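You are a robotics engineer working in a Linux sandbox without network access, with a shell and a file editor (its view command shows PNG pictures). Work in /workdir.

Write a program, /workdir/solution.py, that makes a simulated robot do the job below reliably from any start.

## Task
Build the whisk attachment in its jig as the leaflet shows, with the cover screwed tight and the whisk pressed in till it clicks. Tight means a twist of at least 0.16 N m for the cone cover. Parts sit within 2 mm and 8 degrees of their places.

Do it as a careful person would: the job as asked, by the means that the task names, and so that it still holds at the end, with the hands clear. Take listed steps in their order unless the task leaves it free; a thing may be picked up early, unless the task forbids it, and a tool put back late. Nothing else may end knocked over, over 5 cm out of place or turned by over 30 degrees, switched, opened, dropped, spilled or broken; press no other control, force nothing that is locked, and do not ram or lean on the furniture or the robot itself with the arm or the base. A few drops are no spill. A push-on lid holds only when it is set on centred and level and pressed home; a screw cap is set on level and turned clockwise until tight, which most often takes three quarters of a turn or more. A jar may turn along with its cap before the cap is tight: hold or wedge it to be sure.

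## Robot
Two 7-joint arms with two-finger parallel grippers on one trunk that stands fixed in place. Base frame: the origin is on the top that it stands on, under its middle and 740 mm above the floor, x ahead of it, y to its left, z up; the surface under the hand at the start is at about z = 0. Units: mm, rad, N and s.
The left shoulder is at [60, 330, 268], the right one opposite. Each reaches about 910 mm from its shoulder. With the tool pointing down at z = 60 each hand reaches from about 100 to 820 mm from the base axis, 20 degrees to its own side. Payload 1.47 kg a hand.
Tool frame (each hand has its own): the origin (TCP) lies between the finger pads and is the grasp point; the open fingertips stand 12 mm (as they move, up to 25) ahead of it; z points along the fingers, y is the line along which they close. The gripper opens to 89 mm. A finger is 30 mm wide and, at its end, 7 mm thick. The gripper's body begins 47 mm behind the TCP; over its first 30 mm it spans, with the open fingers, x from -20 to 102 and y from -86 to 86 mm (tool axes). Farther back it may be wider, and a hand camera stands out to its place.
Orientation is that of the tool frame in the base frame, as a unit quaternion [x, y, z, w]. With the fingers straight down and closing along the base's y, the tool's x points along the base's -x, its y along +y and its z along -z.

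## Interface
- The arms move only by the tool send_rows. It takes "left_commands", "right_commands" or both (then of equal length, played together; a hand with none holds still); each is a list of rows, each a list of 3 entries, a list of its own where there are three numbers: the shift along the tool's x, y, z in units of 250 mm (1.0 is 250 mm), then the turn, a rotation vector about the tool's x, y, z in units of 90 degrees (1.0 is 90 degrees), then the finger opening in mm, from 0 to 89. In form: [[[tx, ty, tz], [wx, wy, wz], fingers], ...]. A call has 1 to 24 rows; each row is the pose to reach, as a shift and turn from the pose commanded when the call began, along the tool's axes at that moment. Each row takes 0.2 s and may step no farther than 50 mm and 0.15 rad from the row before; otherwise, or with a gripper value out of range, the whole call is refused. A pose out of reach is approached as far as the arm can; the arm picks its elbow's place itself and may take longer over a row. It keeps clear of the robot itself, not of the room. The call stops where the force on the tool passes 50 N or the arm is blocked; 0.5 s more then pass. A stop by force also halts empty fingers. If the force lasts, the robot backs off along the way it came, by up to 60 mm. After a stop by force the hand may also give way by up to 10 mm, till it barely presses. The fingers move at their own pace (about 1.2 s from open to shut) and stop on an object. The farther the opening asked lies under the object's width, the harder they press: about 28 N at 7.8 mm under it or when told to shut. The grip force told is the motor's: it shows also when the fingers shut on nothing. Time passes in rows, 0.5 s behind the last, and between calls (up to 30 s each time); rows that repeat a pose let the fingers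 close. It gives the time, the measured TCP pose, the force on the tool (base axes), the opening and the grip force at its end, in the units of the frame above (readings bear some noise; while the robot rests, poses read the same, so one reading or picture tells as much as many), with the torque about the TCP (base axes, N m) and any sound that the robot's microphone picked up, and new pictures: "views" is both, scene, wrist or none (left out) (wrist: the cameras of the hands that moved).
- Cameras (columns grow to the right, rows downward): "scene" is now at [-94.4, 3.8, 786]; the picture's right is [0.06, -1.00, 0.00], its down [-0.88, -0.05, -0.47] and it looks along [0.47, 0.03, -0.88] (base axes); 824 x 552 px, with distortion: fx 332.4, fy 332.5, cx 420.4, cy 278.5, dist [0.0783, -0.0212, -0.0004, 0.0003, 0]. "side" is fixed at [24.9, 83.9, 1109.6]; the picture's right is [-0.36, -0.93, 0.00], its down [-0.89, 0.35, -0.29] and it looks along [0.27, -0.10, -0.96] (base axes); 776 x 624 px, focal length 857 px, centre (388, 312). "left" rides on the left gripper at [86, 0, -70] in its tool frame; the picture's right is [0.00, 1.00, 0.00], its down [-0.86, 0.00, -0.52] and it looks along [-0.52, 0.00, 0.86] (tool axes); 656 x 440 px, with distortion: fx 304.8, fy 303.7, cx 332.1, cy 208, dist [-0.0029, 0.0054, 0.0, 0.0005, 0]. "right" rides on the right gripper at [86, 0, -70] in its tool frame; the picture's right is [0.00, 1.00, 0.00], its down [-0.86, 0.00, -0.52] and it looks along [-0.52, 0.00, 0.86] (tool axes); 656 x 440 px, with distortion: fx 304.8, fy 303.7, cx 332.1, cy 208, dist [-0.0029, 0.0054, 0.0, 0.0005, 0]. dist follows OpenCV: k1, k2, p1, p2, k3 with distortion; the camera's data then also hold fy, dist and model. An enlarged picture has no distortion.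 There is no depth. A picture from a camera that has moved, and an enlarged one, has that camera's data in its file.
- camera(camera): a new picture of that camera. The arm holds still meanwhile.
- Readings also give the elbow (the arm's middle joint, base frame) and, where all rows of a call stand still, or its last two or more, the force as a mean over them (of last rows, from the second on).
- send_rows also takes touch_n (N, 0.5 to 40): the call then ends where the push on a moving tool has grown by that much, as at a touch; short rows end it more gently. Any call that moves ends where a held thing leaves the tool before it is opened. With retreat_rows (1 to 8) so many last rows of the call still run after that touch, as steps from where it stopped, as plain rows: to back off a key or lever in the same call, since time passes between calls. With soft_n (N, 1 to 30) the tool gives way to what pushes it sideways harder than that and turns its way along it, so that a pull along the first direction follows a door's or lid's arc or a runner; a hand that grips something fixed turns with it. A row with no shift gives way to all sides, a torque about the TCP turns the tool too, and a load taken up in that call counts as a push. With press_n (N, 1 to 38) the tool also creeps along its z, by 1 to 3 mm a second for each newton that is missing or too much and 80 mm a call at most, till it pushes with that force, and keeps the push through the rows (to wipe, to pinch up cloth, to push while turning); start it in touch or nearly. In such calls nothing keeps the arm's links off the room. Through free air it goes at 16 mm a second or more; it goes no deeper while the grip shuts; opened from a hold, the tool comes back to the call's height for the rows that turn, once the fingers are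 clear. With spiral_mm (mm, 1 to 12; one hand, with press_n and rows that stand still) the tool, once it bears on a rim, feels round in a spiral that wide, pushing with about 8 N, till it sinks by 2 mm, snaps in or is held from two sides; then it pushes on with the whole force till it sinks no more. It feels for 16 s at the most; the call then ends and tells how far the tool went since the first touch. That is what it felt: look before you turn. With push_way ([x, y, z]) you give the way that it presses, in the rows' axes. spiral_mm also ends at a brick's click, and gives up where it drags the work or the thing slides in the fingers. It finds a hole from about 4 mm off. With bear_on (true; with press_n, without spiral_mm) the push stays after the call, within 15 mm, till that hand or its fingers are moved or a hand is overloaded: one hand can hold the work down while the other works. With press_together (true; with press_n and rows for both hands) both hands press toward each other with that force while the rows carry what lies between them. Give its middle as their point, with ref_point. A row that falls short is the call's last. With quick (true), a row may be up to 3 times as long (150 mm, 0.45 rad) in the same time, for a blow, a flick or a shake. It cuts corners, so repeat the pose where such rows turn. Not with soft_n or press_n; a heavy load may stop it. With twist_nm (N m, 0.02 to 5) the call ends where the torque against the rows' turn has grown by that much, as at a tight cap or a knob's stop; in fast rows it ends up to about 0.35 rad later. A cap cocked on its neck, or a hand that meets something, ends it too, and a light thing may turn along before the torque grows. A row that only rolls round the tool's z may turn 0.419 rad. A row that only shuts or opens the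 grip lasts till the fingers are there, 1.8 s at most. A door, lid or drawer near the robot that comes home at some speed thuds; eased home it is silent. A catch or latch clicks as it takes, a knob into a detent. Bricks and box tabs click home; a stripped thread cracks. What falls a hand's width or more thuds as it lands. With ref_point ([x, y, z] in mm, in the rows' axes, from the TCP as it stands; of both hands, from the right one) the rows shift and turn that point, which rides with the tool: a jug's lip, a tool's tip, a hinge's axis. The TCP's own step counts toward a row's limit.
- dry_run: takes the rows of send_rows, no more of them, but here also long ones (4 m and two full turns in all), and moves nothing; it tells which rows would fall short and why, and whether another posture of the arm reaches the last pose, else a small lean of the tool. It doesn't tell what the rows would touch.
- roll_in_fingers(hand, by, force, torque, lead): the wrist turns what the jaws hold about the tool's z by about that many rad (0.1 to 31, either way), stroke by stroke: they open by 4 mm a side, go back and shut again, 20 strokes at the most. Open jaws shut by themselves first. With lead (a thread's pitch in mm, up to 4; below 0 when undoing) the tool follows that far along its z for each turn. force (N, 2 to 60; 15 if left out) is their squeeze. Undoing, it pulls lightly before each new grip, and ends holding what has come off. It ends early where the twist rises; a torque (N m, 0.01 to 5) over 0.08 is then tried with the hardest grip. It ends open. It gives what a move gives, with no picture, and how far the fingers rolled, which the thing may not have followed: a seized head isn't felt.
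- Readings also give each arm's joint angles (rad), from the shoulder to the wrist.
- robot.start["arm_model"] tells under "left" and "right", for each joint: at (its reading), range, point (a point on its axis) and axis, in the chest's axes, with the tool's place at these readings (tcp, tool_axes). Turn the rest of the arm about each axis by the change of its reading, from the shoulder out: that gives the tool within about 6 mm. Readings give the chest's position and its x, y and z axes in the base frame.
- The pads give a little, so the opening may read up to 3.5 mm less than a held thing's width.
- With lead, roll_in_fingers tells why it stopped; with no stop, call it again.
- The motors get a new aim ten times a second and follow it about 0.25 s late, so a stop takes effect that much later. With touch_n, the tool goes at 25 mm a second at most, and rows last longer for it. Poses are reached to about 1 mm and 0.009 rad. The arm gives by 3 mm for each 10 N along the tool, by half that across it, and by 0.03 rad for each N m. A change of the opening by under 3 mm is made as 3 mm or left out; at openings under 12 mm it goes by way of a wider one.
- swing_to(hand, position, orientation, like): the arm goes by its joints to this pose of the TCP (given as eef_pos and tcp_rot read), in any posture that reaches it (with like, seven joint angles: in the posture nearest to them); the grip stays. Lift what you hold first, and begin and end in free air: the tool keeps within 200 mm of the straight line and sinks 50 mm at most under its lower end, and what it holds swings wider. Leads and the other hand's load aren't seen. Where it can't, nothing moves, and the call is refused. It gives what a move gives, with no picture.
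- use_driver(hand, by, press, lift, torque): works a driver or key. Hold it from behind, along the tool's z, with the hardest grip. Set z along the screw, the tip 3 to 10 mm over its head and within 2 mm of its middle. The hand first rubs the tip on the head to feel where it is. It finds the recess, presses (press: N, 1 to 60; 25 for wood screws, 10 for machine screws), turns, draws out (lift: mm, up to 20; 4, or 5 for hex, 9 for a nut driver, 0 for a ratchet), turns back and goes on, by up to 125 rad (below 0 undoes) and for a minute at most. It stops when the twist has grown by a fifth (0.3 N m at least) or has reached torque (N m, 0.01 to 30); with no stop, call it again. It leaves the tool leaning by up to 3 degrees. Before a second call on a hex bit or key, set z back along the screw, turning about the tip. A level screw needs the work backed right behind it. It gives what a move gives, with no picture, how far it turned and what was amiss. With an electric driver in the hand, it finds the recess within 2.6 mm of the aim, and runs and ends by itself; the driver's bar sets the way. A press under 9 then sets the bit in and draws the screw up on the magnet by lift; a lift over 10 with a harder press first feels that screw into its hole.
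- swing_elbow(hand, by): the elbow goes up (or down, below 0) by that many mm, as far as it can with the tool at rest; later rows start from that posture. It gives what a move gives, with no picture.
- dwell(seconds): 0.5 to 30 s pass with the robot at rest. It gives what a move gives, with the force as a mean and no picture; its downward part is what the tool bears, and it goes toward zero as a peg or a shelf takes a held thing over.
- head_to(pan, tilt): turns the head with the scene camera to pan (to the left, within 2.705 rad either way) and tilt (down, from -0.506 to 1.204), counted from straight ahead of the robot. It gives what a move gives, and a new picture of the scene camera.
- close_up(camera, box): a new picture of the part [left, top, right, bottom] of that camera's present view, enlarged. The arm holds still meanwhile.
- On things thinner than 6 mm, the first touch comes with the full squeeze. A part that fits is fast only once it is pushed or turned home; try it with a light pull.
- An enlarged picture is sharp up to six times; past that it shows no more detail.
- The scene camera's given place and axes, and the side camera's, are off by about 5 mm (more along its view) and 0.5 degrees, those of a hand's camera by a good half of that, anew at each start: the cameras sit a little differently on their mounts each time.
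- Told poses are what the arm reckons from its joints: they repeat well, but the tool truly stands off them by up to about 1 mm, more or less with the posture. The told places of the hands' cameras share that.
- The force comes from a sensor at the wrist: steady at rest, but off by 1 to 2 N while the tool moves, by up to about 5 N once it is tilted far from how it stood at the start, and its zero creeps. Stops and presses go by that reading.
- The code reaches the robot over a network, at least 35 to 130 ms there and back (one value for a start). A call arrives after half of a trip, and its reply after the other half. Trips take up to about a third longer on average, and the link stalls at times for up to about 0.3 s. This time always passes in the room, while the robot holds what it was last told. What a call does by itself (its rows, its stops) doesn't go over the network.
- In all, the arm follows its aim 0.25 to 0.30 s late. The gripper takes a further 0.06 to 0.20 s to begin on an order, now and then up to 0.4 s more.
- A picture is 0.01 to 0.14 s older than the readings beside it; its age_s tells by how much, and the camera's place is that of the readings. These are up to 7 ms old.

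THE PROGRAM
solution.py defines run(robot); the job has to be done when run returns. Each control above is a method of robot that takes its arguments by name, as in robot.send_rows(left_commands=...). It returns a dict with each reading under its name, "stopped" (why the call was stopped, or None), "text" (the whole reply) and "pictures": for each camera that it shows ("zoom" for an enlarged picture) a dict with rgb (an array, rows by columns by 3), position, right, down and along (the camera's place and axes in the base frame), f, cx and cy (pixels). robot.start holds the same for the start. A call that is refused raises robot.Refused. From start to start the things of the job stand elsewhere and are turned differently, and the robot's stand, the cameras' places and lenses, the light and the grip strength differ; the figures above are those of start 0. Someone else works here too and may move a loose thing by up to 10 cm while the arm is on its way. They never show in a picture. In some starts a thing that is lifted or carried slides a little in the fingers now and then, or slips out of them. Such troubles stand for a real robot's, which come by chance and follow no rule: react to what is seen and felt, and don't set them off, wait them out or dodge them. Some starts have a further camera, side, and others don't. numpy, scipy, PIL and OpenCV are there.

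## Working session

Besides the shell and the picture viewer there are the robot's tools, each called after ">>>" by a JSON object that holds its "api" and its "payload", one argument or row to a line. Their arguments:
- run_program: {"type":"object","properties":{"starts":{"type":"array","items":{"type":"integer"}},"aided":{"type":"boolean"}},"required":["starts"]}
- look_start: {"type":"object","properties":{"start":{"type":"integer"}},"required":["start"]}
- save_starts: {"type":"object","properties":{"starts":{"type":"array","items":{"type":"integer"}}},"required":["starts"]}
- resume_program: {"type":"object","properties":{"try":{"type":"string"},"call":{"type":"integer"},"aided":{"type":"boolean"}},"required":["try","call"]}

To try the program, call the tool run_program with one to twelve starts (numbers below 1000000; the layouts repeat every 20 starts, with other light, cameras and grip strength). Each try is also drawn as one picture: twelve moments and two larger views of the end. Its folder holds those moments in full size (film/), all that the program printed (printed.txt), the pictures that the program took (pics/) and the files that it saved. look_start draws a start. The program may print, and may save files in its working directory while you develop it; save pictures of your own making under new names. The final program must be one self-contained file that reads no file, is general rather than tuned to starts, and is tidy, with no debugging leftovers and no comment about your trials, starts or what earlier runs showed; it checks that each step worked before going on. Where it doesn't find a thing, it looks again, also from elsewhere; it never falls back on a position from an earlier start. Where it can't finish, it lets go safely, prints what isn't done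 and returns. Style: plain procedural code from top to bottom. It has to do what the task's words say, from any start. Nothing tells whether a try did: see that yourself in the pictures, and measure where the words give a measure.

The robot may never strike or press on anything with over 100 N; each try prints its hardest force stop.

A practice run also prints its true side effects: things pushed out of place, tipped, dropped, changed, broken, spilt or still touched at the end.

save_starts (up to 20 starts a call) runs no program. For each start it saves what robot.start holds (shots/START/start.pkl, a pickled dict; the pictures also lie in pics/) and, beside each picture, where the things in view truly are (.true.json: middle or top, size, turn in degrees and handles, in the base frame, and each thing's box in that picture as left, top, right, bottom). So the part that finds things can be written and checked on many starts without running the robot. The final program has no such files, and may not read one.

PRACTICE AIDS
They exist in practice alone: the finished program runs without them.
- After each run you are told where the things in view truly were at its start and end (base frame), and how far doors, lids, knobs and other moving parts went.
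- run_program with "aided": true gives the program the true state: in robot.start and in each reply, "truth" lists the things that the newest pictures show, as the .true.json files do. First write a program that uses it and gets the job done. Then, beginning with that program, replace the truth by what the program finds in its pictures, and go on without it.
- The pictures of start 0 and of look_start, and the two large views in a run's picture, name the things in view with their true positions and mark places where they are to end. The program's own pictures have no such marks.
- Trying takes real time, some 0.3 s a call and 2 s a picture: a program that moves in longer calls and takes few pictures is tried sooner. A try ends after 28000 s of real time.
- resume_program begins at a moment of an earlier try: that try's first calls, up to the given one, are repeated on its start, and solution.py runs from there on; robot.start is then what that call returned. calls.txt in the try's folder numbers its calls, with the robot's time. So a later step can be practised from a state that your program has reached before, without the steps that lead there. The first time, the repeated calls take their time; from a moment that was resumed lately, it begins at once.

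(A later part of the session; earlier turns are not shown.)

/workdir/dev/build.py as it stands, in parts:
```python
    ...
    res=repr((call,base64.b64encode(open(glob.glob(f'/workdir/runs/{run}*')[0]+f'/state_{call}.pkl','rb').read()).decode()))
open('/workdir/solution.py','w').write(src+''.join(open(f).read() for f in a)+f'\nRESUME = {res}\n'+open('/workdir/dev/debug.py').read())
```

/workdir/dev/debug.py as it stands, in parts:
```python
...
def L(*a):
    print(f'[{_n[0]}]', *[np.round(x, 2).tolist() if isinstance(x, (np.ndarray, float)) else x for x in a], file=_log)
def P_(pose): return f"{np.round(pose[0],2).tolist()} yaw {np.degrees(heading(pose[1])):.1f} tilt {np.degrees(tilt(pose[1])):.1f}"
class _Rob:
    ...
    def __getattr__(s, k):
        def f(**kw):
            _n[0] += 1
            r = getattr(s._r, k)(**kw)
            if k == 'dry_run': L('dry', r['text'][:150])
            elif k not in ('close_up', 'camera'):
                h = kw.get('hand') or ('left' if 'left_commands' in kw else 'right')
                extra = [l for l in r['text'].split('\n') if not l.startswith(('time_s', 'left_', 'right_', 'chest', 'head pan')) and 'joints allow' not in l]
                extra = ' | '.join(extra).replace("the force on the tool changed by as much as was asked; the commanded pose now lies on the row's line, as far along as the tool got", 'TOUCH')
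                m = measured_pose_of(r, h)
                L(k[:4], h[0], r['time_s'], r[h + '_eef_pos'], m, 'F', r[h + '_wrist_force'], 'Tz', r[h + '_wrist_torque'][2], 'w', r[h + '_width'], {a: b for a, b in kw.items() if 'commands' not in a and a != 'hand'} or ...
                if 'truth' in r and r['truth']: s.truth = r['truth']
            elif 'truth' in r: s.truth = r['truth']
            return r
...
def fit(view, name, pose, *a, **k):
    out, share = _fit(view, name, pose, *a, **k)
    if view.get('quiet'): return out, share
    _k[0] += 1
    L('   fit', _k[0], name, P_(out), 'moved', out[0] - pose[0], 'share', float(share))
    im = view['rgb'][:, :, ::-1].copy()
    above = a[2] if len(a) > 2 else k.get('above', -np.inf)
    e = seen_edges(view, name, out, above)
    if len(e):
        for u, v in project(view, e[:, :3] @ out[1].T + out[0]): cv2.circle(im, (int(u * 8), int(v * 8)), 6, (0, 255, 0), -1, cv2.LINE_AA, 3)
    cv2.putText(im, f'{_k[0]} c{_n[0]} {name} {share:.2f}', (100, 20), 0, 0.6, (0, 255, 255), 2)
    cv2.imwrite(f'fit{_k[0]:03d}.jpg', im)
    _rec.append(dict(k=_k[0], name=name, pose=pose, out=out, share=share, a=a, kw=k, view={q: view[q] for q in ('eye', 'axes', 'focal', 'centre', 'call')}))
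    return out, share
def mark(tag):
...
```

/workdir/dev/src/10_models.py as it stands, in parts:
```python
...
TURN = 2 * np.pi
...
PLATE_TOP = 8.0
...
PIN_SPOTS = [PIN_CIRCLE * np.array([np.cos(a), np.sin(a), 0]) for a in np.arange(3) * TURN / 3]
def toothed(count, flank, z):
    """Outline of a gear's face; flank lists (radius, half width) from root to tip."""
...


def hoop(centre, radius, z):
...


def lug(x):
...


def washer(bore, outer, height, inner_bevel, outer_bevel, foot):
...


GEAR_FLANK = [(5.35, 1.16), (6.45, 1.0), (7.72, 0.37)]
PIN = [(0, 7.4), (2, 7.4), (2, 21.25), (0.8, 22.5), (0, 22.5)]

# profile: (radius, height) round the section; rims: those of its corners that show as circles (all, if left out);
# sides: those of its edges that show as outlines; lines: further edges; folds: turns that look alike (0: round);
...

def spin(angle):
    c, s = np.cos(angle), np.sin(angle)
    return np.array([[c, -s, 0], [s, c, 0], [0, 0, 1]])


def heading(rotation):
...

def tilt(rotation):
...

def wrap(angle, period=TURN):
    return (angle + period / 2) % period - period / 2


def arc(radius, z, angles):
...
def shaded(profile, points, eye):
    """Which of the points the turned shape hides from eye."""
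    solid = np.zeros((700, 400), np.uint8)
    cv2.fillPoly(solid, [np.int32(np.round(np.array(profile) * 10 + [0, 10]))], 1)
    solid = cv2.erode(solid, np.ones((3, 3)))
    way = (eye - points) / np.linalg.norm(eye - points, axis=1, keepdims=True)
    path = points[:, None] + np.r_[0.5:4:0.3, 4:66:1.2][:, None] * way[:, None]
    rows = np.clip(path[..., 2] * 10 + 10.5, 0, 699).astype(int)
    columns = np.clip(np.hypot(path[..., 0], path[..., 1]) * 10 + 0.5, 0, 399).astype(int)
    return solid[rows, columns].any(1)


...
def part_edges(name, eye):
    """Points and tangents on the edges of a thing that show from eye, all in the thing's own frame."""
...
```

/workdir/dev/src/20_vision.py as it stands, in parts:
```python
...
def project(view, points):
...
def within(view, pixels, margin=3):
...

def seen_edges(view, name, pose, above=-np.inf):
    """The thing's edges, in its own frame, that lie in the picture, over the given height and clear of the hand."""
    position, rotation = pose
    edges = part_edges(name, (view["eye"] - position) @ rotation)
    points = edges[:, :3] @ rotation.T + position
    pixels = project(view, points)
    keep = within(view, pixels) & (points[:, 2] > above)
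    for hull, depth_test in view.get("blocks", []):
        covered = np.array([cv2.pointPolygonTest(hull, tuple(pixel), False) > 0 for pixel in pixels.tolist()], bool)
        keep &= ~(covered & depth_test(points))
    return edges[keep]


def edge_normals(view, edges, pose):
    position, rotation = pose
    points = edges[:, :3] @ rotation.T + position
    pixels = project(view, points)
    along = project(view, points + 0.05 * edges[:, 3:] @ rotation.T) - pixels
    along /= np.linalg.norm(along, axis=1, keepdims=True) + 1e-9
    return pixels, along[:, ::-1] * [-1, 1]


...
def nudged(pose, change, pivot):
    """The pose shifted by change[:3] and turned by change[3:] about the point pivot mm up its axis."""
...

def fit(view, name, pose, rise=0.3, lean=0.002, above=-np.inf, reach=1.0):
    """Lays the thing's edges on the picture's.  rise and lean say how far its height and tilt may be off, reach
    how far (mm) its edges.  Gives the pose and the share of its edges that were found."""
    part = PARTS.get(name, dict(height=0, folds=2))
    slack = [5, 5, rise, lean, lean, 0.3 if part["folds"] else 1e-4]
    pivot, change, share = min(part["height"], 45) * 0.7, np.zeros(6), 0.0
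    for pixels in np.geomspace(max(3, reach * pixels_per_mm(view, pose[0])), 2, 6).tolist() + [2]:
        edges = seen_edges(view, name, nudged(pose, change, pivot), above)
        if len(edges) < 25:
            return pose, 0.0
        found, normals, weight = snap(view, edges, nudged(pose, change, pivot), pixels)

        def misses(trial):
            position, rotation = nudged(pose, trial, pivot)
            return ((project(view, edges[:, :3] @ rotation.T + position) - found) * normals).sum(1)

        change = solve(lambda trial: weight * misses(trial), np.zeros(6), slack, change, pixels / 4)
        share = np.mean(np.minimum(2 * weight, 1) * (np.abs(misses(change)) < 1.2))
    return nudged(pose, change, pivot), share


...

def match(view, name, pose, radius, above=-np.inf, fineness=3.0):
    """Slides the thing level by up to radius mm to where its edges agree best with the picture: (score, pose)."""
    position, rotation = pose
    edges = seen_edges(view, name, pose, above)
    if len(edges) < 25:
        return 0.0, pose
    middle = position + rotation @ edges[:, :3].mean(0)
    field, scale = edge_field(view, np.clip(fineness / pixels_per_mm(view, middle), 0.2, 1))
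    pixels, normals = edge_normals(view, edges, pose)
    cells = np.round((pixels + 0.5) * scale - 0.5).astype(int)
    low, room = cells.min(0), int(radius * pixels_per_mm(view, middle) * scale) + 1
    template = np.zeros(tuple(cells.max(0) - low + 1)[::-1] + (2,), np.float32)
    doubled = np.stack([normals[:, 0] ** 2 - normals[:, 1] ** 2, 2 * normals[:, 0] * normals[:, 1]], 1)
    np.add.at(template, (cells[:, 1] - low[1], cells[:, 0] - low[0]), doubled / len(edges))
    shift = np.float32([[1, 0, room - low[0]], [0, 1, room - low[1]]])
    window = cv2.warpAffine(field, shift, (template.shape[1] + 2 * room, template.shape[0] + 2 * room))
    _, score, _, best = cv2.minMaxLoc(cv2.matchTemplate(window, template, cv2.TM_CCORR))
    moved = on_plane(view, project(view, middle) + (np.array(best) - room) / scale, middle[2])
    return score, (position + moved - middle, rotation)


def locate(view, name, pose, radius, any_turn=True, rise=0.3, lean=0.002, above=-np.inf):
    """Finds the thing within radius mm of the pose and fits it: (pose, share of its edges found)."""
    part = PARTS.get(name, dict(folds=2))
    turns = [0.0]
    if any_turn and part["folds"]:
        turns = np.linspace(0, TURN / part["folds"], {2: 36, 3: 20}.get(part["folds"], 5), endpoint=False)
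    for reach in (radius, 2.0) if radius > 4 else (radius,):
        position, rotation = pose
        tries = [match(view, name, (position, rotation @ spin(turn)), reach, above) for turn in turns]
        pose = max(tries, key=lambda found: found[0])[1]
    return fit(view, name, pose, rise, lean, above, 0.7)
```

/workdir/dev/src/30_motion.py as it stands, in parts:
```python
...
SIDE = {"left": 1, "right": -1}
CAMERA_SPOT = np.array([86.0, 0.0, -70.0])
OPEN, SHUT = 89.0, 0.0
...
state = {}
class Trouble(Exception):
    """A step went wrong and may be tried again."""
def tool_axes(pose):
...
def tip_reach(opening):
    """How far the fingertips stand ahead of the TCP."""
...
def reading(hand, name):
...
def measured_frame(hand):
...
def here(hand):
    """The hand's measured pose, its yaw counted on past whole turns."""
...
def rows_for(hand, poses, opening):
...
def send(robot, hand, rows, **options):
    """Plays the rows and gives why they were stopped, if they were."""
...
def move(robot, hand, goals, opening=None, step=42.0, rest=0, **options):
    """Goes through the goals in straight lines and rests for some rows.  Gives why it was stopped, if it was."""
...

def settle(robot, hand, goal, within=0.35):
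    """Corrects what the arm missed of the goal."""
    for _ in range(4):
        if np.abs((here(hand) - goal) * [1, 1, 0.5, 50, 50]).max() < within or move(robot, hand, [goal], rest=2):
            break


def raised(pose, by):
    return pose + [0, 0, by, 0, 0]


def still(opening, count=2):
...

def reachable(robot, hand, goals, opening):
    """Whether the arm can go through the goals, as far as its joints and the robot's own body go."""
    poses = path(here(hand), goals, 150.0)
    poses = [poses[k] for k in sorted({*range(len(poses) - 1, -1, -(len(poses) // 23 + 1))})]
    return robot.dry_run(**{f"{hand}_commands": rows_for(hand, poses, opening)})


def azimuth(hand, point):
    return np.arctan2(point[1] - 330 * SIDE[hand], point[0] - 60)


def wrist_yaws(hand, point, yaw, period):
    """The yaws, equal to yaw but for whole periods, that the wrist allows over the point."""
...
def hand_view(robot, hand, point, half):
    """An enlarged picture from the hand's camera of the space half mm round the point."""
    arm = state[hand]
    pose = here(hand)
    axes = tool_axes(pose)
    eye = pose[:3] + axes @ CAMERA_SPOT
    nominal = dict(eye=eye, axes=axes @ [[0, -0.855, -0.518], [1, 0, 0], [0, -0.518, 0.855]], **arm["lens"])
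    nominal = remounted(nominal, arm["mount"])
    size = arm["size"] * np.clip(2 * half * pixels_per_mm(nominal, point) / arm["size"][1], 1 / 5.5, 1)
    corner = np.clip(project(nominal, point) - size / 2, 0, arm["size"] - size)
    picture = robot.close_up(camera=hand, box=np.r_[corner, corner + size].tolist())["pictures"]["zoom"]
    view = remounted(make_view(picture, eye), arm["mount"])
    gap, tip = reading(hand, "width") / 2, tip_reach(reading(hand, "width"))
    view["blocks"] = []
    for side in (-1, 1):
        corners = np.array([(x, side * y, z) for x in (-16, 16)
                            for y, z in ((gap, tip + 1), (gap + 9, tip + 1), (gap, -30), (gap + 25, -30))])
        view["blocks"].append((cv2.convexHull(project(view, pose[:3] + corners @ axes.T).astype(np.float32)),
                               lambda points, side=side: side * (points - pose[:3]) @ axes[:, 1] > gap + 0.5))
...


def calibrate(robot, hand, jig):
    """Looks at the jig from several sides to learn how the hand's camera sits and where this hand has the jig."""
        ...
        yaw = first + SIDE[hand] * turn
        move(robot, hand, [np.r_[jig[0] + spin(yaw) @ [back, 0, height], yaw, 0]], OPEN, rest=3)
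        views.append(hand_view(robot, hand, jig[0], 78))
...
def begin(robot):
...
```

View /workdir/tmp/g.jpg

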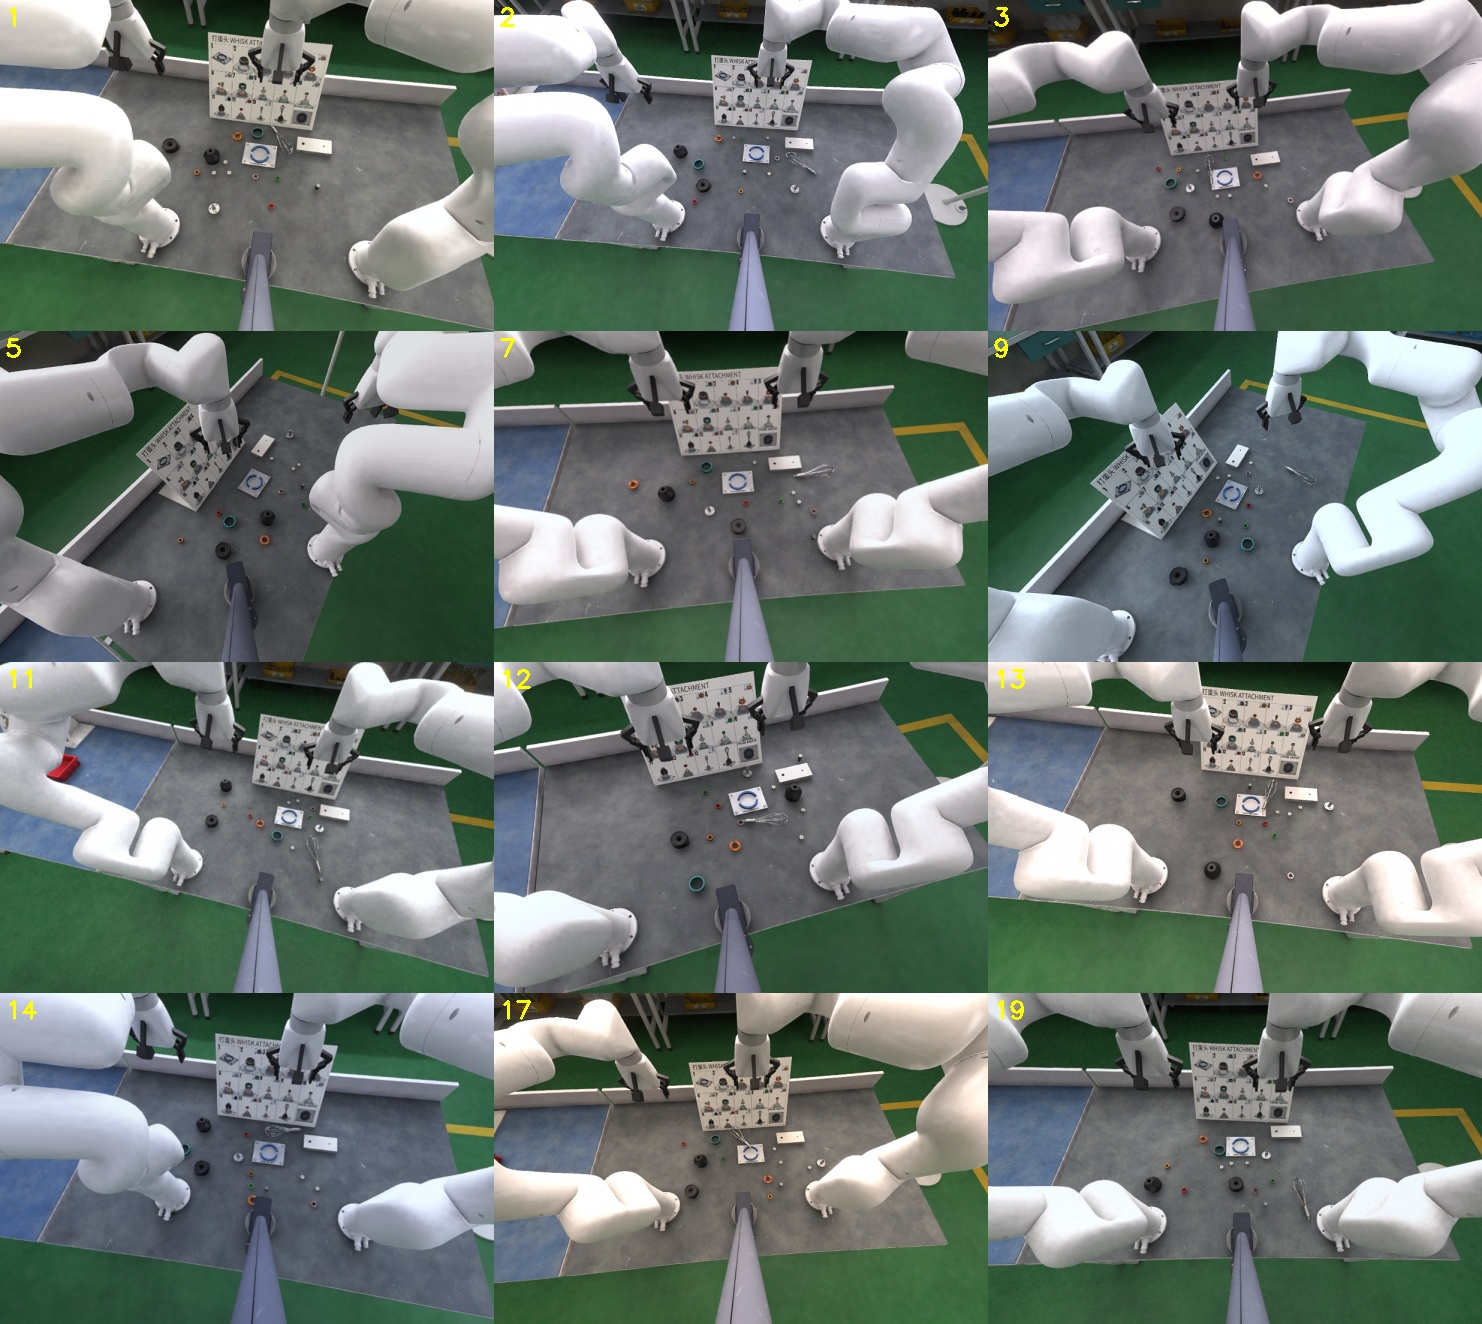

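```bash
cd /workdir && python3 - <<'E'
s=open('dev/src/10_models.py').read()
a=s.index("# profile: (radius"); b=s.index("def spin(")
s=s[:a]+'''WIRE = [(3, 47), (9, 79.5), (14.5, 94), (19, 109.5), (22.3, 124), (20.5, 139), (14.5, 149.5), (0, 158.5)]

# profile: (radius, height) round the section; rims: those of its corners that show as circles (all, if left out);
# sides: those of its edges that show as outlines; lines: further edges; folds: turns that look alike (0: round);
# bulk: (radius, top) of stacked cylinders that hold it; width: across the fingers; hold: the fingertips' height
# on it; seat: its underside's height when fitted; release: that height when it is let go, if the fingers need room.
PARTS = {
    "cup": dict(profile=[(6.75, 0.5), (28.9, 0.5), (28.9, 14.0), (26.2, 14.3), (26.2, 23), (25.4, 24), (24.1, 24),
                         (23.5, 23.4), (23.5, 20.6), (10.95, 20.6), (10.1, 19.8), (10.1, 15.7), (6.75, 15.7)],
                rims=[1, 2, 5, 6, 8, 9, 10, 11, 12], sides=[1], lines=lug(32.4) + lug(-32.4), folds=2,
                bulk=[(33, 10.5), (29, 14), (26.3, 24)], width=52.5, hold=15.2, seat=8),
    "bush": dict(profile=washer(5.22, 10, 9, 0.8, 0.8, 0.85), sides=[1], folds=0,
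                 bulk=[(10, 9)], width=20, hold=5.2, seat=23.7, release=24.5),
    "sun pinion": dict(profile=[(0, 0), (4.9, 0), (4.9, 15), (7.6, 15), (7.6, 19), (5.35, 19), (5.35, 29), (0, 29)],
                       rims=[1, 3], sides=[1, 3], lines=[toothed(12, GEAR_FLANK, 29)], folds=12,
                       bulk=[(5, 15), (7.7, 29)], width=15, hold=20, seat=17.7),
    "carrier": dict(profile=[(10.45, 0.4), (18.35, 0.4), (18.35, 7.1), (18.05, 7.4), (10.45, 7.4)], rims=[0, 1, 2, 4],
                    sides=[1], pins=True, folds=3,
                    bulk=[(18.4, 7.4), (15.3, 22.5)], width=36.7, hold=3.2, seat=28.6, release=30.5),
    "planet": dict(profile=[(2.25, 0), (5.35, 0), (5.35, 10.25), (2.25, 10.25)], rims=[3],
                   lines=[toothed(12, GEAR_FLANK, 10.25)], folds=12,
                   bulk=[(7.7, 10.25)], width=14, hold=5.5, seat=36.3, release=42.5),
    "ring gear": dict(profile=[(21, 0), (23.35, 0), (23.35, 18), (21, 18)], rims=[1, 2], sides=[1],
                      lines=[toothed(36, [(18.6, 1.28), (19.8, 0.83), (21, 0.25)], 18)], folds=36,
                      bulk=[(23.4, 18)], width=46.7, hold=8, seat=28.6),
    "spindle": dict(profile=[(0, 0), (18.35, 0), (18.35, 7.2), (17.95, 7.6), (6, 7.6), (6, 39.6), (5, 40.6),
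                             (4, 40.6), (2.8, 39.3), (2.8, 30), (0, 30)], sides=[1, 4],
                    lines=[hoop(spot, 2.4, 7.6) for spot in PIN_SPOTS], folds=3,
                    bulk=[(18.4, 7.6), (6, 40.6)], width=12, hold=22, seat=46.6),
    "spacer": dict(profile=[(6.3, 0), (9, 0), (9, 8), (7.05, 8), (6.3, 7.25)], sides=[1], folds=0,
                   bulk=[(9, 8)], width=18, hold=2, seat=54.2),
    "bearing": dict(profile=[(6.3, 0.4), (11, 0.4), (11, 7.5), (10.5, 8), (9.6, 8), (7.7, 8), (6.85, 8), (6.3, 7.45)],
                    sides=[1], folds=0, bulk=[(11, 8)], width=22, hold=2, seat=62.2),
    "cover": dict(profile=[(6.55, 0), (29.2, 0), (29.2, 25.4), (15.4, 44.6), (14.4, 51.3), (13.4, 52.3), (6.55, 52.3)],
                  rims=[1, 2, 4, 5, 6], sides=[1, 2], folds=0,
                  bulk=[(29.5, 29), (25, 38), (19, 52.3)], width=58.5, hold=11, seat=22.3),
    "seal": dict(profile=washer(6.3, 10.5, 8, 0.72, 1.2, 0.75), sides=[1], folds=0,
                 bulk=[(10.5, 8)], width=21, hold=2, seat=74.6),
    "whisk": dict(profile=[(0, 0), (2.5, 0), (2.5, 9), (6.5, 9), (6.5, 42.5), (4, 45), (0, 45)], rims=[1, 3, 4],
                  sides=[1, 3], folds=8,
                  lines=[[(r * np.cos(k * TURN / 8), r * np.sin(k * TURN / 8), z) for r, z in WIRE] for k in range(8)],
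                  bulk=[(2.5, 9), (6.5, 60), (10, 80), (15, 95), (20, 110), (23, 145), (17, 159)],
                  width=13, hold=29, seat=78.2),
}
for part in PARTS.values():
    part.update(radius=max(r for r, _ in part["bulk"]), height=part["bulk"][-1][1])

ORDER = ["cup", "bush", "sun pinion", "carrier", "planet", "planet", "planet", "ring gear", "spindle", "spacer",
         "bearing", "cover", "seal", "whisk"]


'''+s[b:]
s=s.replace('''PIN = [(0, 7.4), (2, 7.4), (2, 21.25), (0.8, 22.5), (0, 22.5)]

''','''PIN = [(0, 7.4), (2, 7.4), (2, 21.25), (0.8, 22.5), (0, 22.5)]
''')
s=s.replace("path = points[:, None] + np.r_[0.5:4:0.3, 4:66:1.2][:, None] * way[:, None]","path = points[:, None] + np.r_[0.5:4:0.3, 4:100:1.3][:, None] * way[:, None]")
s=s.replace("def wrap(","""def bearing_of(vector):
    return np.arctan2(vector[1], vector[0])


def lying(pose):
    return abs(pose[1][2, 2]) < 0.85


def along(pose, height):
    \"\"\"The point so far up a thing's axis.\"\"\"
    return pose[0] + height * pose[1][:, 2]


def wrap(""")
open('dev/src/10_models.py','w').write(s)

s=open('dev/src/20_vision.py').read()
a=s.index("def seen_edges("); b=s.index("def edge_normals(")
s=s[:a]+'''def seen_edges(view, name, pose):
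    """The thing's edges, in its own frame, that lie in the picture and aren't hidden by fingers or other parts."""
    position, rotation = pose
    edges = part_edges(name, (view["eye"] - position) @ rotation)
    points = edges[:, :3] @ rotation.T + position
    pixels = project(view, points)
    keep = within(view, pixels)
    for hull, origin, outward in view.get("fingers", []):
        covered = np.array([cv2.pointPolygonTest(hull, tuple(pixel), False) > 0 for pixel in pixels.tolist()], bool)
        keep &= ~(covered & ((points - origin) @ outward > 0.5))
    for other, (origin, axes) in view.get("solids", []):
        keep &= ~shaded(PARTS[other]["profile"], (points - origin) @ axes, (view["eye"] - origin) @ axes)
    return edges[keep]


'''+s[b:]
s=s.replace("def fit(view, name, pose, rise=0.3, lean=0.002, above=-np.inf, reach=1.0):","def fit(view, name, pose, rise=0.3, lean=0.002, reach=1.0):")
s=s.replace('0.3 if part["folds"] else 1e-4]','0.3 if part["folds"] or lying(pose) else 1e-4]')
s=s.replace("nudged(pose, change, pivot), above)","nudged(pose, change, pivot))").replace("radius, above=-np.inf, fineness","radius, fineness").replace("seen_edges(view, name, pose, above)","seen_edges(view, name, pose)")
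s=s.replace("lean=0.002, above=-np.inf):","lean=0.002):").replace("reach, above)","reach)").replace("lean, above, 0.7)","lean, 0.7)")
open('dev/src/20_vision.py','w').write(s)

s=open('dev/src/30_motion.py').read()
a=s.index("def settle("); b=s.index("def raised(")
s=s[:a]+s[b:]
a=s.index("def reachable("); b=s.index("def azimuth(")
s=s[:a]+s[b:]
a=s.index('    view["blocks"] = []'); b=s.index("def calibrate(")
s=s[:a]+'''    view["fingers"] = []
    for side in (-1, 1):
        corners = np.array([(x, side * y, z) for x in (-16, 16)
                            for y, z in ((gap, tip + 1), (gap + 9, tip + 1), (gap, -30), (gap + 25, -30))])
        hull = cv2.convexHull(project(view, pose[:3] + corners @ axes.T).astype(np.float32))
        view["fingers"].append((hull, pose[:3] + side * gap * axes[:, 1], side * axes[:, 1]))
    return view


'''+s[b:]
cal=s[s.index("def calibrate("):]
s=s[:s.index("def calibrate(")]
s=s.replace('''def azimuth(hand, point):
    return np.arctan2(point[1] - 330 * SIDE[hand], point[0] - 60)''','''def azimuth(hand, point):
    return bearing_of(point[:2] - SHOULDER[hand])''')
s=s.replace('CAMERA_SPOT =','SHOULDER = {hand: np.array([60.0, 330.0 * side]) for hand, side in SIDE.items()}\nWRIST_BACK = 247.0\nCAMERA_SPOT =')
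open('dev/src/30_motion.py','w').write(s.rstrip()+'\n')
open('tmp/cal.py','w').write(cal)
s=open('dev/debug.py').read()
s=s.replace("    above = a[2] if len(a) > 2 else k.get('above', -np.inf)\n","").replace("seen_edges(view, name, out, above)","seen_edges(view, name, out)")
s=s.replace("if k == 'dry_run': L('dry', r['text'][:150])","if k == 'dry_run': L('dry', r['text'][:260].replace('hand would fall short','').replace('no clear posture reaches the last pose from here','NP'))")
s=s.replace("L(k[:4], h[0], r['time_s'], r[h + '_eef_pos'], m, 'F', r[h + '_wrist_force'], 'Tz', r[h + '_wrist_torque'][2], 'w', r[h + '_width'], {a: b for a, b in kw.items() if 'commands' not in a and a != 'hand'} or '', extra)",
"L(k[:4], h[0], r['time_s'], *r[h + '_eef_pos'], m, 'F', *r[h + '_wrist_force'], 'T', r[h + '_wrist_torque'][2], 'w', r[h + '_width'], ' '.join(f'{a[:5]}={b}' for a, b in kw.items() if isinstance(b, (int, float))), extra)")
s=s.replace("def P_(pose): return f\"{np.round(pose[0],2).tolist()} yaw {np.degrees(heading(pose[1])):.1f} tilt {np.degrees(tilt(pose[1])):.1f}\"","def P_(pose): return ' '.join(f'{v:.1f}' for v in pose[0]) + f\" y{np.degrees(bearing_of(pose[1][:, 2]) if lying(pose) else heading(pose[1])):.1f} t{np.degrees(tilt(pose[1])):.1f}\"")
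s=s.replace("L('   fit', _k[0], name, P_(out), 'moved', out[0] - pose[0], 'share', float(share))","L('  fit', _k[0], name, P_(out), 's', float(share))")
open('dev/debug.py','w').write(s)
E
cat > dev/src/40_room.py <<'E'


# ---------------------------------------------------------------- keeping clear of things


def discs(name, pose):
    """Rows of (x, y, radius, top): upright cylinders that together hold the thing."""
    slant, bottom, rows = np.sin(tilt(pose[1])), 0.0, []
    for radius, top in PARTS[name]["bulk"]:
        for height in np.linspace(bottom, top, 2 + int((top - bottom) * slant / 8)):
            point = along(pose, height)
            rows.append([point[0], point[1], radius, point[2] + radius * slant])
        bottom = top
    return np.array(rows)


def slab(pose, length, width, top):
    spots = np.array([(x, y, 0) for x in np.linspace(-1, 1, int(length / 12)) * (length / 2 - 7)
                      for y in np.linspace(-1, 1, int(width / 12)) * (width / 2 - 7)]) @ pose[1].T + pose[0]
    return np.c_[spots[:, :2], np.tile([9, top], (len(spots), 1))]


def obstacles(but=None):
    """Everything on the bench as discs, but for the given thing."""
    jig = state["jig"]
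    things = [thing for thing in state["loose"] + state["fitted"] if thing is not but]
    return np.vstack([slab(jig, 95, 123, PLATE_TOP + 2), [[*jig[0][:2], 37, PLATE_TOP + 8]], state["furniture"]]
                     + [discs(thing["name"], thing["pose"]) for thing in things])


def finger_points(opening):
    gap, tip = opening / 2, tip_reach(opening)
    return np.array([(x, side * (gap + out), tip - back) for x in np.linspace(-15, 15, 5) for side in (-1, 1)
                     for out, back in ((0, 0), (7, 0), (13, 10), (14, 25), (15, 42), (25, 52), (36, 62))])


BODY_POINTS = np.array([(x, y, -47) for x in (-20, 0, 20) for y in np.linspace(-66, 66, 11)]
                       + [(x, y, -47) for x in np.linspace(36, 102, 6) for y in np.linspace(-36, 36, 7)]
                       + [(42 * np.cos(a), 64 * np.sin(a), z) for a in np.arange(16) * TURN / 16 for z in (-77, -165)])


def hand_points(pose, opening, held=None):
    """Points on the outside of the hand at this pose, and of what it holds."""
    points = [finger_points(opening), BODY_POINTS]
    if held:
        (position, rotation), bottom = held["pose"], 0.0
        for radius, top in PARTS[held["name"]]["bulk"]:
            angles = np.linspace(0, TURN, int(6 + radius / 2), endpoint=False)
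            for r, z in ((radius, bottom), (radius, top), (radius / 2, bottom)):
                points.append(arc(r, z, angles)[:, :3] @ rotation.T + position)
            bottom = top
    return np.vstack(points) @ tool_axes(pose).T + pose[:3]


def gaps(points, blocks):
    """Level distances from each point to each disc."""
    return np.hypot(points[:, :1] - blocks[:, 0], points[:, 1:2] - blocks[:, 1]) - blocks[:, 2]


def clearance(points, blocks):
    """The least level distance from the points to a disc that reaches up to them."""
    return np.where(points[:, 2:] < blocks[:, 3] + 1, gaps(points, blocks), 99).min(initial=99)


def lift_needed(points, blocks, margin):
    """How far the points must rise to pass over the bench and all discs within margin of them."""
    return max(np.where(gaps(points, blocks) < margin, blocks[:, 3] - points[:, 2:], -999).max(), -points[:, 2].min())


def wrist_spot(pose):
    return pose[:2] - WRIST_BACK * tool_axes(pose)[:2, 2]


def arm_room(hand, pose):
    """Roughly how far (mm) the pose lies inside what the arm can do; below 0 it is outside."""
    other = SHOULDER["left" if hand == "right" else "right"]
    points = hand_points(pose, 40)[:, :2]
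    stretch = np.linalg.norm(wrist_spot(pose) - SHOULDER[hand])
    return min(stretch - 195, 725 - stretch - 0.6 * max(pose[2] - 100, 0),
               np.linalg.norm(wrist_spot(pose) - other) - 135, np.linalg.norm(wrist_spot(pose)) - 75,
               np.linalg.norm(points, axis=1).min() - 30,
               *(np.linalg.norm(points - base, axis=1).min() - 63 for base in SHOULDER.values()))


def route(hand, goal, step):
    """Poses from here to the goal on a curve round the hand's own shoulder."""
    start = here(hand)
    ends = np.array([[np.linalg.norm(wrist_spot(pose) - SHOULDER[hand]), azimuth(hand, wrist_spot(pose))]
                     for pose in (start, goal)])
    length = np.hypot(ends[1, 0] - ends[0, 0], ends[:, 0].max() * (ends[1, 1] - ends[0, 1]))
    count = int(max(length / step, np.hypot(*(goal - start)[3:]) / 0.13)) + 1
    poses = np.linspace(start, goal, count + 1)
    for pose, (radius, angle) in zip(poses, np.linspace(*ends, count + 1)):
        pose[:2] += SHOULDER[hand] + (spin(angle) @ [radius, 0, 0])[:2] - wrist_spot(pose)
    return poses


def travel(robot, hand, goal, opening=None, rest=2):
    """Takes the hand to the goal over whatever stands between: high and brisk when empty, low when it carries."""
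    held, start, blocks = state[hand]["held"], here(hand), obstacles()
    poses = route(hand, goal, 30 if held else 40)
    width = reading(hand, "width") if held else max(reading(hand, "width"), opening or 0)
    floor = np.array([pose[2] + lift_needed(hand_points(pose, width, held), blocks, 14) for pose in poses])
    floor = floor + 12 if held else np.maximum(floor + 25, 105)
    floor = np.array([floor[max(k - 1, 0):k + 2].max() for k in range(len(floor))])
    steps = np.arange(len(poses))
    poses[:, 2] = np.max([floor, start[2] - 14 * steps, goal[2] - 22 * steps[::-1]], 0)
    stopped = move(robot, hand, [*poses, goal], opening, rest=rest, step=46)
    if stopped:
        raise Trouble(stopped)
    if np.abs((here(hand) - goal) * [1, 1, 1, 100, 100]).max() > 1.5:
        move(robot, hand, [goal], rest=rest)
    if np.abs((here(hand) - goal) * [1, 1, 1, 100, 100]).max() > 4:
        raise Trouble("the arm didn't get to its place")


def in_reach(robot, hand, goal, opening):
    """Asks the robot whether the arm gets to the goal and the space over it, unless that is plain."""
    if arm_room(hand, goal) > 70 and abs(goal[4]) < 0.1:
        return True
    poses = route(hand, raised(goal, 70), 60)
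    poses = [*poses[np.unique(np.linspace(1, len(poses) - 1, 12).astype(int))], raised(goal, 35), goal]
    return "short" not in robot.dry_run(**{f"{hand}_commands": rows_for(hand, poses, opening)})["text"]


def park_pose(hand):
    return np.array([380, 600 * SIDE[hand], 330, SIDE[hand] * TURN / 4, 0])


def park(robot, hand):
    """Takes the empty hand up and aside, out of the head camera's view and the other arm's way."""
    pose = here(hand)
    if np.linalg.norm(pose[:3] - park_pose(hand)[:3]) > 20:
        move(robot, hand, [raised(pose, np.clip(130 - pose[2], 0, None))])
        travel(robot, hand, park_pose(hand), OPEN, rest=0)
E
cat > dev/src/60_steps.py <<'E'


# ---------------------------------------------------------------- taking things and putting them down


def held_pose(hand):
    """Where the held part is now."""
    (position, axes), (offset, rotation) = measured_frame(hand), state[hand]["held"]["pose"]
    return position + axes @ offset, axes @ rotation


def note_held(hand, name, pose):
    position, axes = measured_frame(hand)
    state[hand]["held"] = dict(name=name, pose=((pose[0] - position) @ axes, axes.T @ pose[1]))


def carrying(hand, position, yaw, lean):
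    """The hand's pose that brings the middle of the held part's underside to position."""
    pose = np.array([0, 0, 0, yaw, lean])
    return np.r_[position - tool_axes(pose) @ state[hand]["held"]["pose"][0], yaw, lean]


def upright_lean(hand):
    """The lean at which the held part stands upright."""
    axis = state[hand]["held"]["pose"][1][:, 2]
    return np.arctan2(axis[0], -axis[2])


def grasp_pose(thing, yaw, lean):
    """Where the hand takes the thing: a standing one on its axis, a lying one with the camera at its top end."""
    part, pose = PARTS[thing["name"]], np.array([0, 0, 0, yaw, lean])
    tip = tip_reach(part["width"])
    if lying(thing["pose"]):
        point, aside = along(thing["pose"], part["hold"]) - [0, 0, 8], 0.0
    else:
        point, aside = along(thing["pose"], part["hold"]), np.clip(-30 * lean, -13, 10)
    pose[:3] = point - tool_axes(pose) @ [aside, 0, tip]
    return raised(pose, max(0, 1.6 - hand_points(pose, part["width"])[:, 2].min()))


def grasp_choices(thing):
    """(cost, clearance, hand, pose, opening) for the ways to take the thing, the best first."""
    part, blocks, choices = PARTS[thing["name"]], obstacles(but=thing), []
    spot = along(thing["pose"], part["hold"])
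    blocks = blocks[gaps(spot[None], blocks)[0] < 260]
    for hand in SIDE:
        if lying(thing["pose"]):
            yaws = wrist_yaws(hand, spot, bearing_of(-thing["pose"][1][:, 2]), TURN)
        else:
            yaws = wrist_yaws(hand, spot, 0, TURN / 20)
        for lean, price in ((0, 0), (-0.2, 60), (-0.4, 65), (0.4, 70), (0.7, 80)):
            for yaw in yaws:
                pose = grasp_pose(thing, yaw, lean)
                room = arm_room(hand, pose)
                if room < 0:
                    continue
                for opening, squeeze in ((part["width"] + 14, 0), (part["width"] + 7, 10)):
                    gap = min(clearance(hand_points(pose, width), blocks) for width in (opening, part["width"]))
                    cost = (price + squeeze + 4 * max(0, 10 - gap) + 500 * (gap < 1.5) + max(0, 40 - room)
                            + 4 * abs(yaw - easy_yaw(hand, state["jig"][0]))
                            + np.linalg.norm(spot[:2] - SHOULDER[hand]) / 25)
                    choices.append((cost, gap, hand, pose, opening))
    return sorted(choices, key=lambda choice: choice[0])


def easy_yaw(hand, point):
    return azimuth(hand, point) + SIDE[hand] * np.radians(75)


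def choose_grasp(robot, thing):
    refused = []
    for _, gap, hand, pose, opening in grasp_choices(thing):
        if any(other == hand and np.abs(tried - pose)[3:].max() < 0.15 for other, tried in refused):
            continue
        if in_reach(robot, hand, pose, opening):
            return gap, hand, pose, opening
        refused.append((hand, pose))
        if len(refused) > 40:
            break
    raise Trouble(f"no hand reaches the {thing['name']}")


def part_view(robot, hand, name, pose, margin):
    """A picture from the hand of the place where a part should be, with the other parts that may hide it."""
    part = PARTS[name]
    span = min(part["height"], 90)
    view = hand_view(robot, hand, along(pose, span / 2), part["radius"] + 0.3 * span + margin)
    view["solids"] = [(thing["name"], thing["pose"]) for thing in state["fitted"] if thing["pose"] is not pose
                      and np.linalg.norm(thing["pose"][0][:2] - pose[0][:2]) < 80]
    return view


def take(robot, thing, hand, pose, opening):
    """Looks at the thing from close by and grips it."""
    name, part = thing["name"], PARTS[thing["name"]]
    top = discs(name, thing["pose"])[:, 3].max()
    travel(robot, hand, raised(pose, top + 24 - hand_points(pose, opening)[:, 2].min()), opening)
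    found, share = locate(part_view(robot, hand, name, thing["pose"], 14), name, thing["pose"], 12)
    if share < 0.5:
        raise Trouble(f"the {name} isn't where it was seen")
    yaw = pose[3] + (wrap(bearing_of(-found[1][:, 2]) - pose[3]) if lying(found) else 0)
    thing["pose"] = found
    pose = grasp_pose(thing, yaw, pose[4])
    if clearance(hand_points(pose, opening), obstacles(but=thing)) < 0:
        raise Trouble(f"no room for the fingers at the {name}")
    near = raised(pose, min(top, pose[2] + 10) + 5 - hand_points(pose, opening)[:, 2].min())
    stopped = move(robot, hand, [near], step=20) or move(robot, hand, [pose], step=5, touch_n=4)
    if stopped and here(hand)[2] > pose[2] + 1.5:
        raise Trouble(f"the fingers met something on the way to the {name}")
    send(robot, hand, still(SHUT))
    if not part["width"] - 4 < reading(hand, "width") < 2 * part["radius"] + 2:
        let_go(robot, hand)
        raise Trouble(f"the fingers didn't shut on the {name}")
    position, axes = measured_frame(hand)
    centring = axes[:, 1] * ((position - along(found, part["hold"])) @ axes[:, 1])
    note_held(hand, name, (found[0] + centring, found[1]))
    state["loose"] = [other for other in state["loose"] if other is not thing]


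def let_go(robot, hand):
    """Opens the fingers a little and lifts them off."""
    send(robot, hand, still(min(reading(hand, "width") + 4.5, OPEN)))
    state[hand]["held"] = None
    move(robot, hand, [raised(here(hand), 8)], step=8)
    send(robot, hand, still(min(reading(hand, "width") + 5, OPEN), 1))


def check_held(robot, hand):
    """Measures how the part sits in the fingers."""
    name, guess = state[hand]["held"]["name"], held_pose(hand)
    view = part_view(robot, hand, name, guess, 6)
    view["solids"] = []
    pose, share = locate(view, name, guess, 4, any_turn=PARTS[name]["folds"] > 8, rise=2, lean=0.03)
    if share < 0.45:
        raise Trouble(f"the {name} has shifted in the fingers")
    note_held(hand, name, pose)


# ---------------------------------------------------------------- fitting the parts


def last_fitted(name):
    return [thing for thing in state["fitted"] if thing["name"] == name][-1]


def measure_fitted(robot, hand, things):
    """Measures anew, in one picture, where these fitted parts are."""
    name, pose = things[0]["name"], things[0]["pose"]
    view = hand_view(robot, hand, np.r_[state["jig"][0][:2], along(pose, PARTS[name]["height"] * 0.7)[2]], 34)
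    for thing in things:
        view["solids"] = [(other["name"], other["pose"]) for other in state["fitted"] if other is not thing]
        view["solids"].append((state[hand]["held"]["name"], held_pose(hand)))
        guess = (np.r_[thing["pose"][0][:2], PARTS[thing["name"]]["seat"]], spin(heading(thing["pose"][1])))
        pose, share = locate(view, thing["name"], guess, 3, rise=1.5)
        if share < 0.35:
            raise Trouble(f"the fitted {thing['name']} isn't in its place")
        thing["pose"] = pose


def mates(name):
    """The fitted parts that a part's place is told from."""
    names = {"bush": ["cup"], "sun pinion": ["bush"], "carrier": ["bush"], "planet": ["sun pinion", "carrier"],
             "ring gear": ["planet"], "spindle": ["planet"]}.get(name, ["spindle"])
    return [thing for thing in state["fitted"] if thing["name"] in names]


def mean_angle(angles, folds):
    return np.angle(np.exp(1j * folds * np.array(angles)).sum()) / folds


def place_of(hand, name):
    """Where the part goes: the middle of its underside, and the heading it needs (None, if any will do)."""
    jig, seat = state[hand]["jig"], PARTS[name]["seat"]
    if name == "cup":
        return np.r_[jig[0][:2], seat], heading(jig[1]) + TURN / 4
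    poses = [thing["pose"] for thing in mates(name)]
    if name == "planet":
        sun, carrier = poses
        taken = [thing["pose"][0][:2] for thing in state["fitted"] if thing["name"] == "planet"]
        pins = [(carrier[0] + carrier[1] @ spot)[:2] for spot in PIN_SPOTS]
        pin = min((pin for pin in pins if all(np.linalg.norm(pin - spot) > 8 for spot in taken)),
                  key=lambda pin: abs(wrap(bearing_of(pin - carrier[0][:2]) - heading(jig[1]) - 1)))
        return np.r_[pin, seat], 2 * bearing_of(pin - sun[0][:2]) - heading(sun[1]) + TURN / 24
    middle = np.mean([along(pose, PARTS[thing["name"]]["height"]) for pose, thing in zip(poses, mates(name))], 0)
    angles = [bearing_of(pose[0] - middle) for pose in poses]
    turn = None
    if name == "ring gear":
        turn = mean_angle([angle + (heading(pose[1]) - angle) / 3 for angle, pose in zip(angles, poses)], 36)
    if name == "spindle":
        turn = mean_angle(angles, 3)
    return np.r_[middle[:2], seat], turn


def fitting_yaw(hand, name, spot, turn, near):
    """The hand's yaw for fitting the held part, as near as can be to the given one."""
    if turn is None:
        return near
    now = heading(tool_axes([0, 0, 0, 0, upright_lean(hand)]) @ state[hand]["held"]["pose"][1])
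    yaws = wrist_yaws(hand, spot, turn - now, TURN / PARTS[name]["folds"])
    if name == "planet":
        askew = np.abs(wrap(yaws - bearing_of(spot - last_fitted("carrier")["pose"][0]), TURN / 2))
        yaws = yaws[np.abs(askew - np.radians(50)) <= np.radians(15.1)]
    return yaws[np.abs(yaws - near).argmin()]


def stack_top():
    return max([PLATE_TOP + 8] + [discs(thing["name"], thing["pose"])[:, 3].max() for thing in state["fitted"]])


def line_up(robot, hand):
    """Brings the held part beside its place, measures both, and takes it over the place.
    Gives the hand's pose with the part seated, and the pose from which it looked."""
    name = state[hand]["held"]["name"]
    spot, turn = place_of(hand, name)
    yaw = easy_yaw(hand, spot) if name != "cover" else azimuth(hand, spot) + np.radians(175 * SIDE[hand] + 145)
    yaw = fitting_yaw(hand, name, spot, turn, yaw)
    back = spin(yaw) @ [max(35, PARTS[name]["radius"] + 16), 0, 0]
    look = carrying(hand, np.r_[spot[:2], stack_top() + 12] + back, yaw, 0)
    travel(robot, hand, look)
    check_held(robot, hand)
    if name != "cup":
        measure_fitted(robot, hand, mates(name))
    spot, turn = place_of(hand, name)
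    lean = upright_lean(hand) if abs(upright_lean(hand)) > 0.06 else 0
    seated = carrying(hand, spot, fitting_yaw(hand, name, spot, turn, yaw), lean)
    over = raised(seated, stack_top() + 4 - spot[2])
    stopped = move(robot, hand, [raised(over, 8), over], step=20, rest=2)
    if stopped:
        raise Trouble(stopped)
    return seated, look


def lower(robot, hand, seated):
    """Lowers the held part into its place, feeling for the way in where it catches."""
    part = PARTS[state[hand]["held"]["name"]]
    goal = raised(seated, part.get("release", part["seat"] - 1.5) - part["seat"])
    depth = raised(seated, part.get("release", part["seat"]) - part["seat"])[2] + 1.8
    move(robot, hand, [goal], step=3, touch_n=7)
    if here(hand)[2] > depth:
        send(robot, hand, still(SHUT, 4), press_n=8, spiral_mm=2)
        if here(hand)[2] > depth:
            move(robot, hand, [np.r_[here(hand)[:2], goal[2:]]], step=3, touch_n=7)
    if here(hand)[2] > depth:
        raise Trouble(f"the {state[hand]['held']['name']} doesn't go in")


def confirm(robot, hand, name, pose, look):
    """Looks whether the part that was let go sits in its place."""
    top = max(stack_top(), pose[0][2] + PARTS[name]["height"])
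    above = np.r_[here(hand)[:2], max(look[2], top + 37), here(hand)[3], 0]
    move(robot, hand, [raised(here(hand), above[2] - here(hand)[2]), np.r_[look[:2], above[2:]]], step=25, rest=2)
    found, share = locate(part_view(robot, hand, name, pose, 4), name, pose, 3, rise=3, lean=0.03)
    if share < 0.45 or abs(found[0][2] - pose[0][2] - 0.6) > 2.2 or tilt(found[1]) > 0.11:
        raise Trouble(f"the {name} doesn't sit in its place")
    state["fitted"].append(dict(name=name, pose=found))
E
cat > dev/src/50_find.py <<'E'


# ---------------------------------------------------------------- finding things


E
python3 - <<'E'
cal=open('/workdir/tmp/cal.py').read()
cal=cal.replace("move(robot, hand, [np.r_[jig[0] + spin(yaw) @ [back, 0, height], yaw, 0]], OPEN, rest=3)","travel(robot, hand, np.r_[jig[0] + spin(yaw) @ [back, 0, height], yaw, 0], OPEN, rest=3)")
open('/workdir/dev/src/50_find.py','a').write(cal)
E
cat > dev/x3.py <<'E'

NAMES = {'gearbox cup': 'cup', 'wide bush': 'bush', 'sun pinion': 'sun pinion', 'planet carrier': 'carrier', 'planet gear': 'planet', 'ring gear': 'ring gear', 'output spindle': 'spindle', 'spacer': 'spacer', 'spindle bearing': 'bearing', 'cone cover': 'cover', 'splash seal': 'seal', 'balloon whisk': 'whisk'}
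def survey(robot):
    T = robot.camera(camera='scene')['truth']
    h = [t for t in T if t['name'] == 'whisk holder'][0]; R = spin(np.radians(h['yaw'] + 90))
    state.setdefault('jig', (np.r_[(h['centre'] + R @ [-70, 200, 0])[:2], 8], R))
    state['furniture'] = slab((np.array(h['centre']), R), 60, 130, 16)
    state['loose'] = []
    for t in T:
        if t['name'] in NAMES and (np.linalg.norm((t['centre'] - state['jig'][0])[:2]) > 25 or t['name'] == 'balloon whisk'):
            n = NAMES[t['name']]; R = spin(np.radians(t['yaw'])) @ Rotation.from_rotvec([0, np.radians(t['tilt']), 0]).as_matrix()
            if t['tilt'] < 5: R = np.eye(3)
            else: L('lying', t)
            state['loose'].append(dict(name=n, pose=(t['centre'] - R[:, 2]*PARTS[n]['height']/2, R)))
def run(robot):
    begin(robot)
    for hand in SIDE:
        move(robot, hand, [park_pose(hand)])
        q = Rotation.from_matrix(tool_axes(park_pose(hand))).as_quat().tolist()
        L(reading(hand, 'joint angles'))
        state['readings'] = robot.swing_to(hand=hand, position=park_pose(hand)[:3].tolist(), orientation=q, like=[-0.7, -0.2, 0, 2.0, 0, 1.35, -2.27])
        L(reading(hand, 'joint angles'))
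    survey(robot)
    for hand in SIDE:
        calibrate(robot, hand, state['jig']); L('mount', state[hand]['mount']*[1,1,1,1e3,1e3,1e3], P_(state[hand]['jig'])); park(robot, hand)
    resumed(robot)
def resumed(robot):
    state['readings'] = robot.dwell(seconds=0.5)
    tries = 0
    while tries < 3:
        name = ORDER[len(state['fitted'])]; mark(name)
        if name == 'seal': return
        try:
            survey(robot)
            thing = [t for t in state['loose'] if t['name'] == name][0]
            if lying(thing['pose']): return
            gap, hand, pose, opening = choose_grasp(robot, thing)
            take(robot, thing, hand, pose, opening)
            seated, look = line_up(robot, hand)
            L('over err', (here(hand) - seated)*[1,1,1,57,57])
            if name == 'cover':
                move(robot, hand, [seated], step=3, touch_n=5); L('underside', P_(held_pose(hand))); state['hand'] = hand; mark('cover on'); return
            lower(robot, hand, seated); L('underside', P_(held_pose(hand)))
            pose = held_pose(hand); pose = (np.r_[pose[0][:2], PARTS[name]['seat']], spin(heading(pose[1])))
            let_go(robot, hand)
            confirm(robot, hand, name, pose, look)
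            park(robot, hand); tries = 0
        except Trouble as e:
            L('TROUBLE', e); tries += 1
            if state[hand]['held'] and reading(hand, 'width') > 5 and 'left the tool' not in str(e): return
            if 'sit in' in str(e): return
            state[hand]['held'] = None
            park(robot, hand)
E
python3 dev/build.py dev/x3.py; python3 -c "import ast;ast.parse(open('solution.py').read())"
```

```text
(no output)
```

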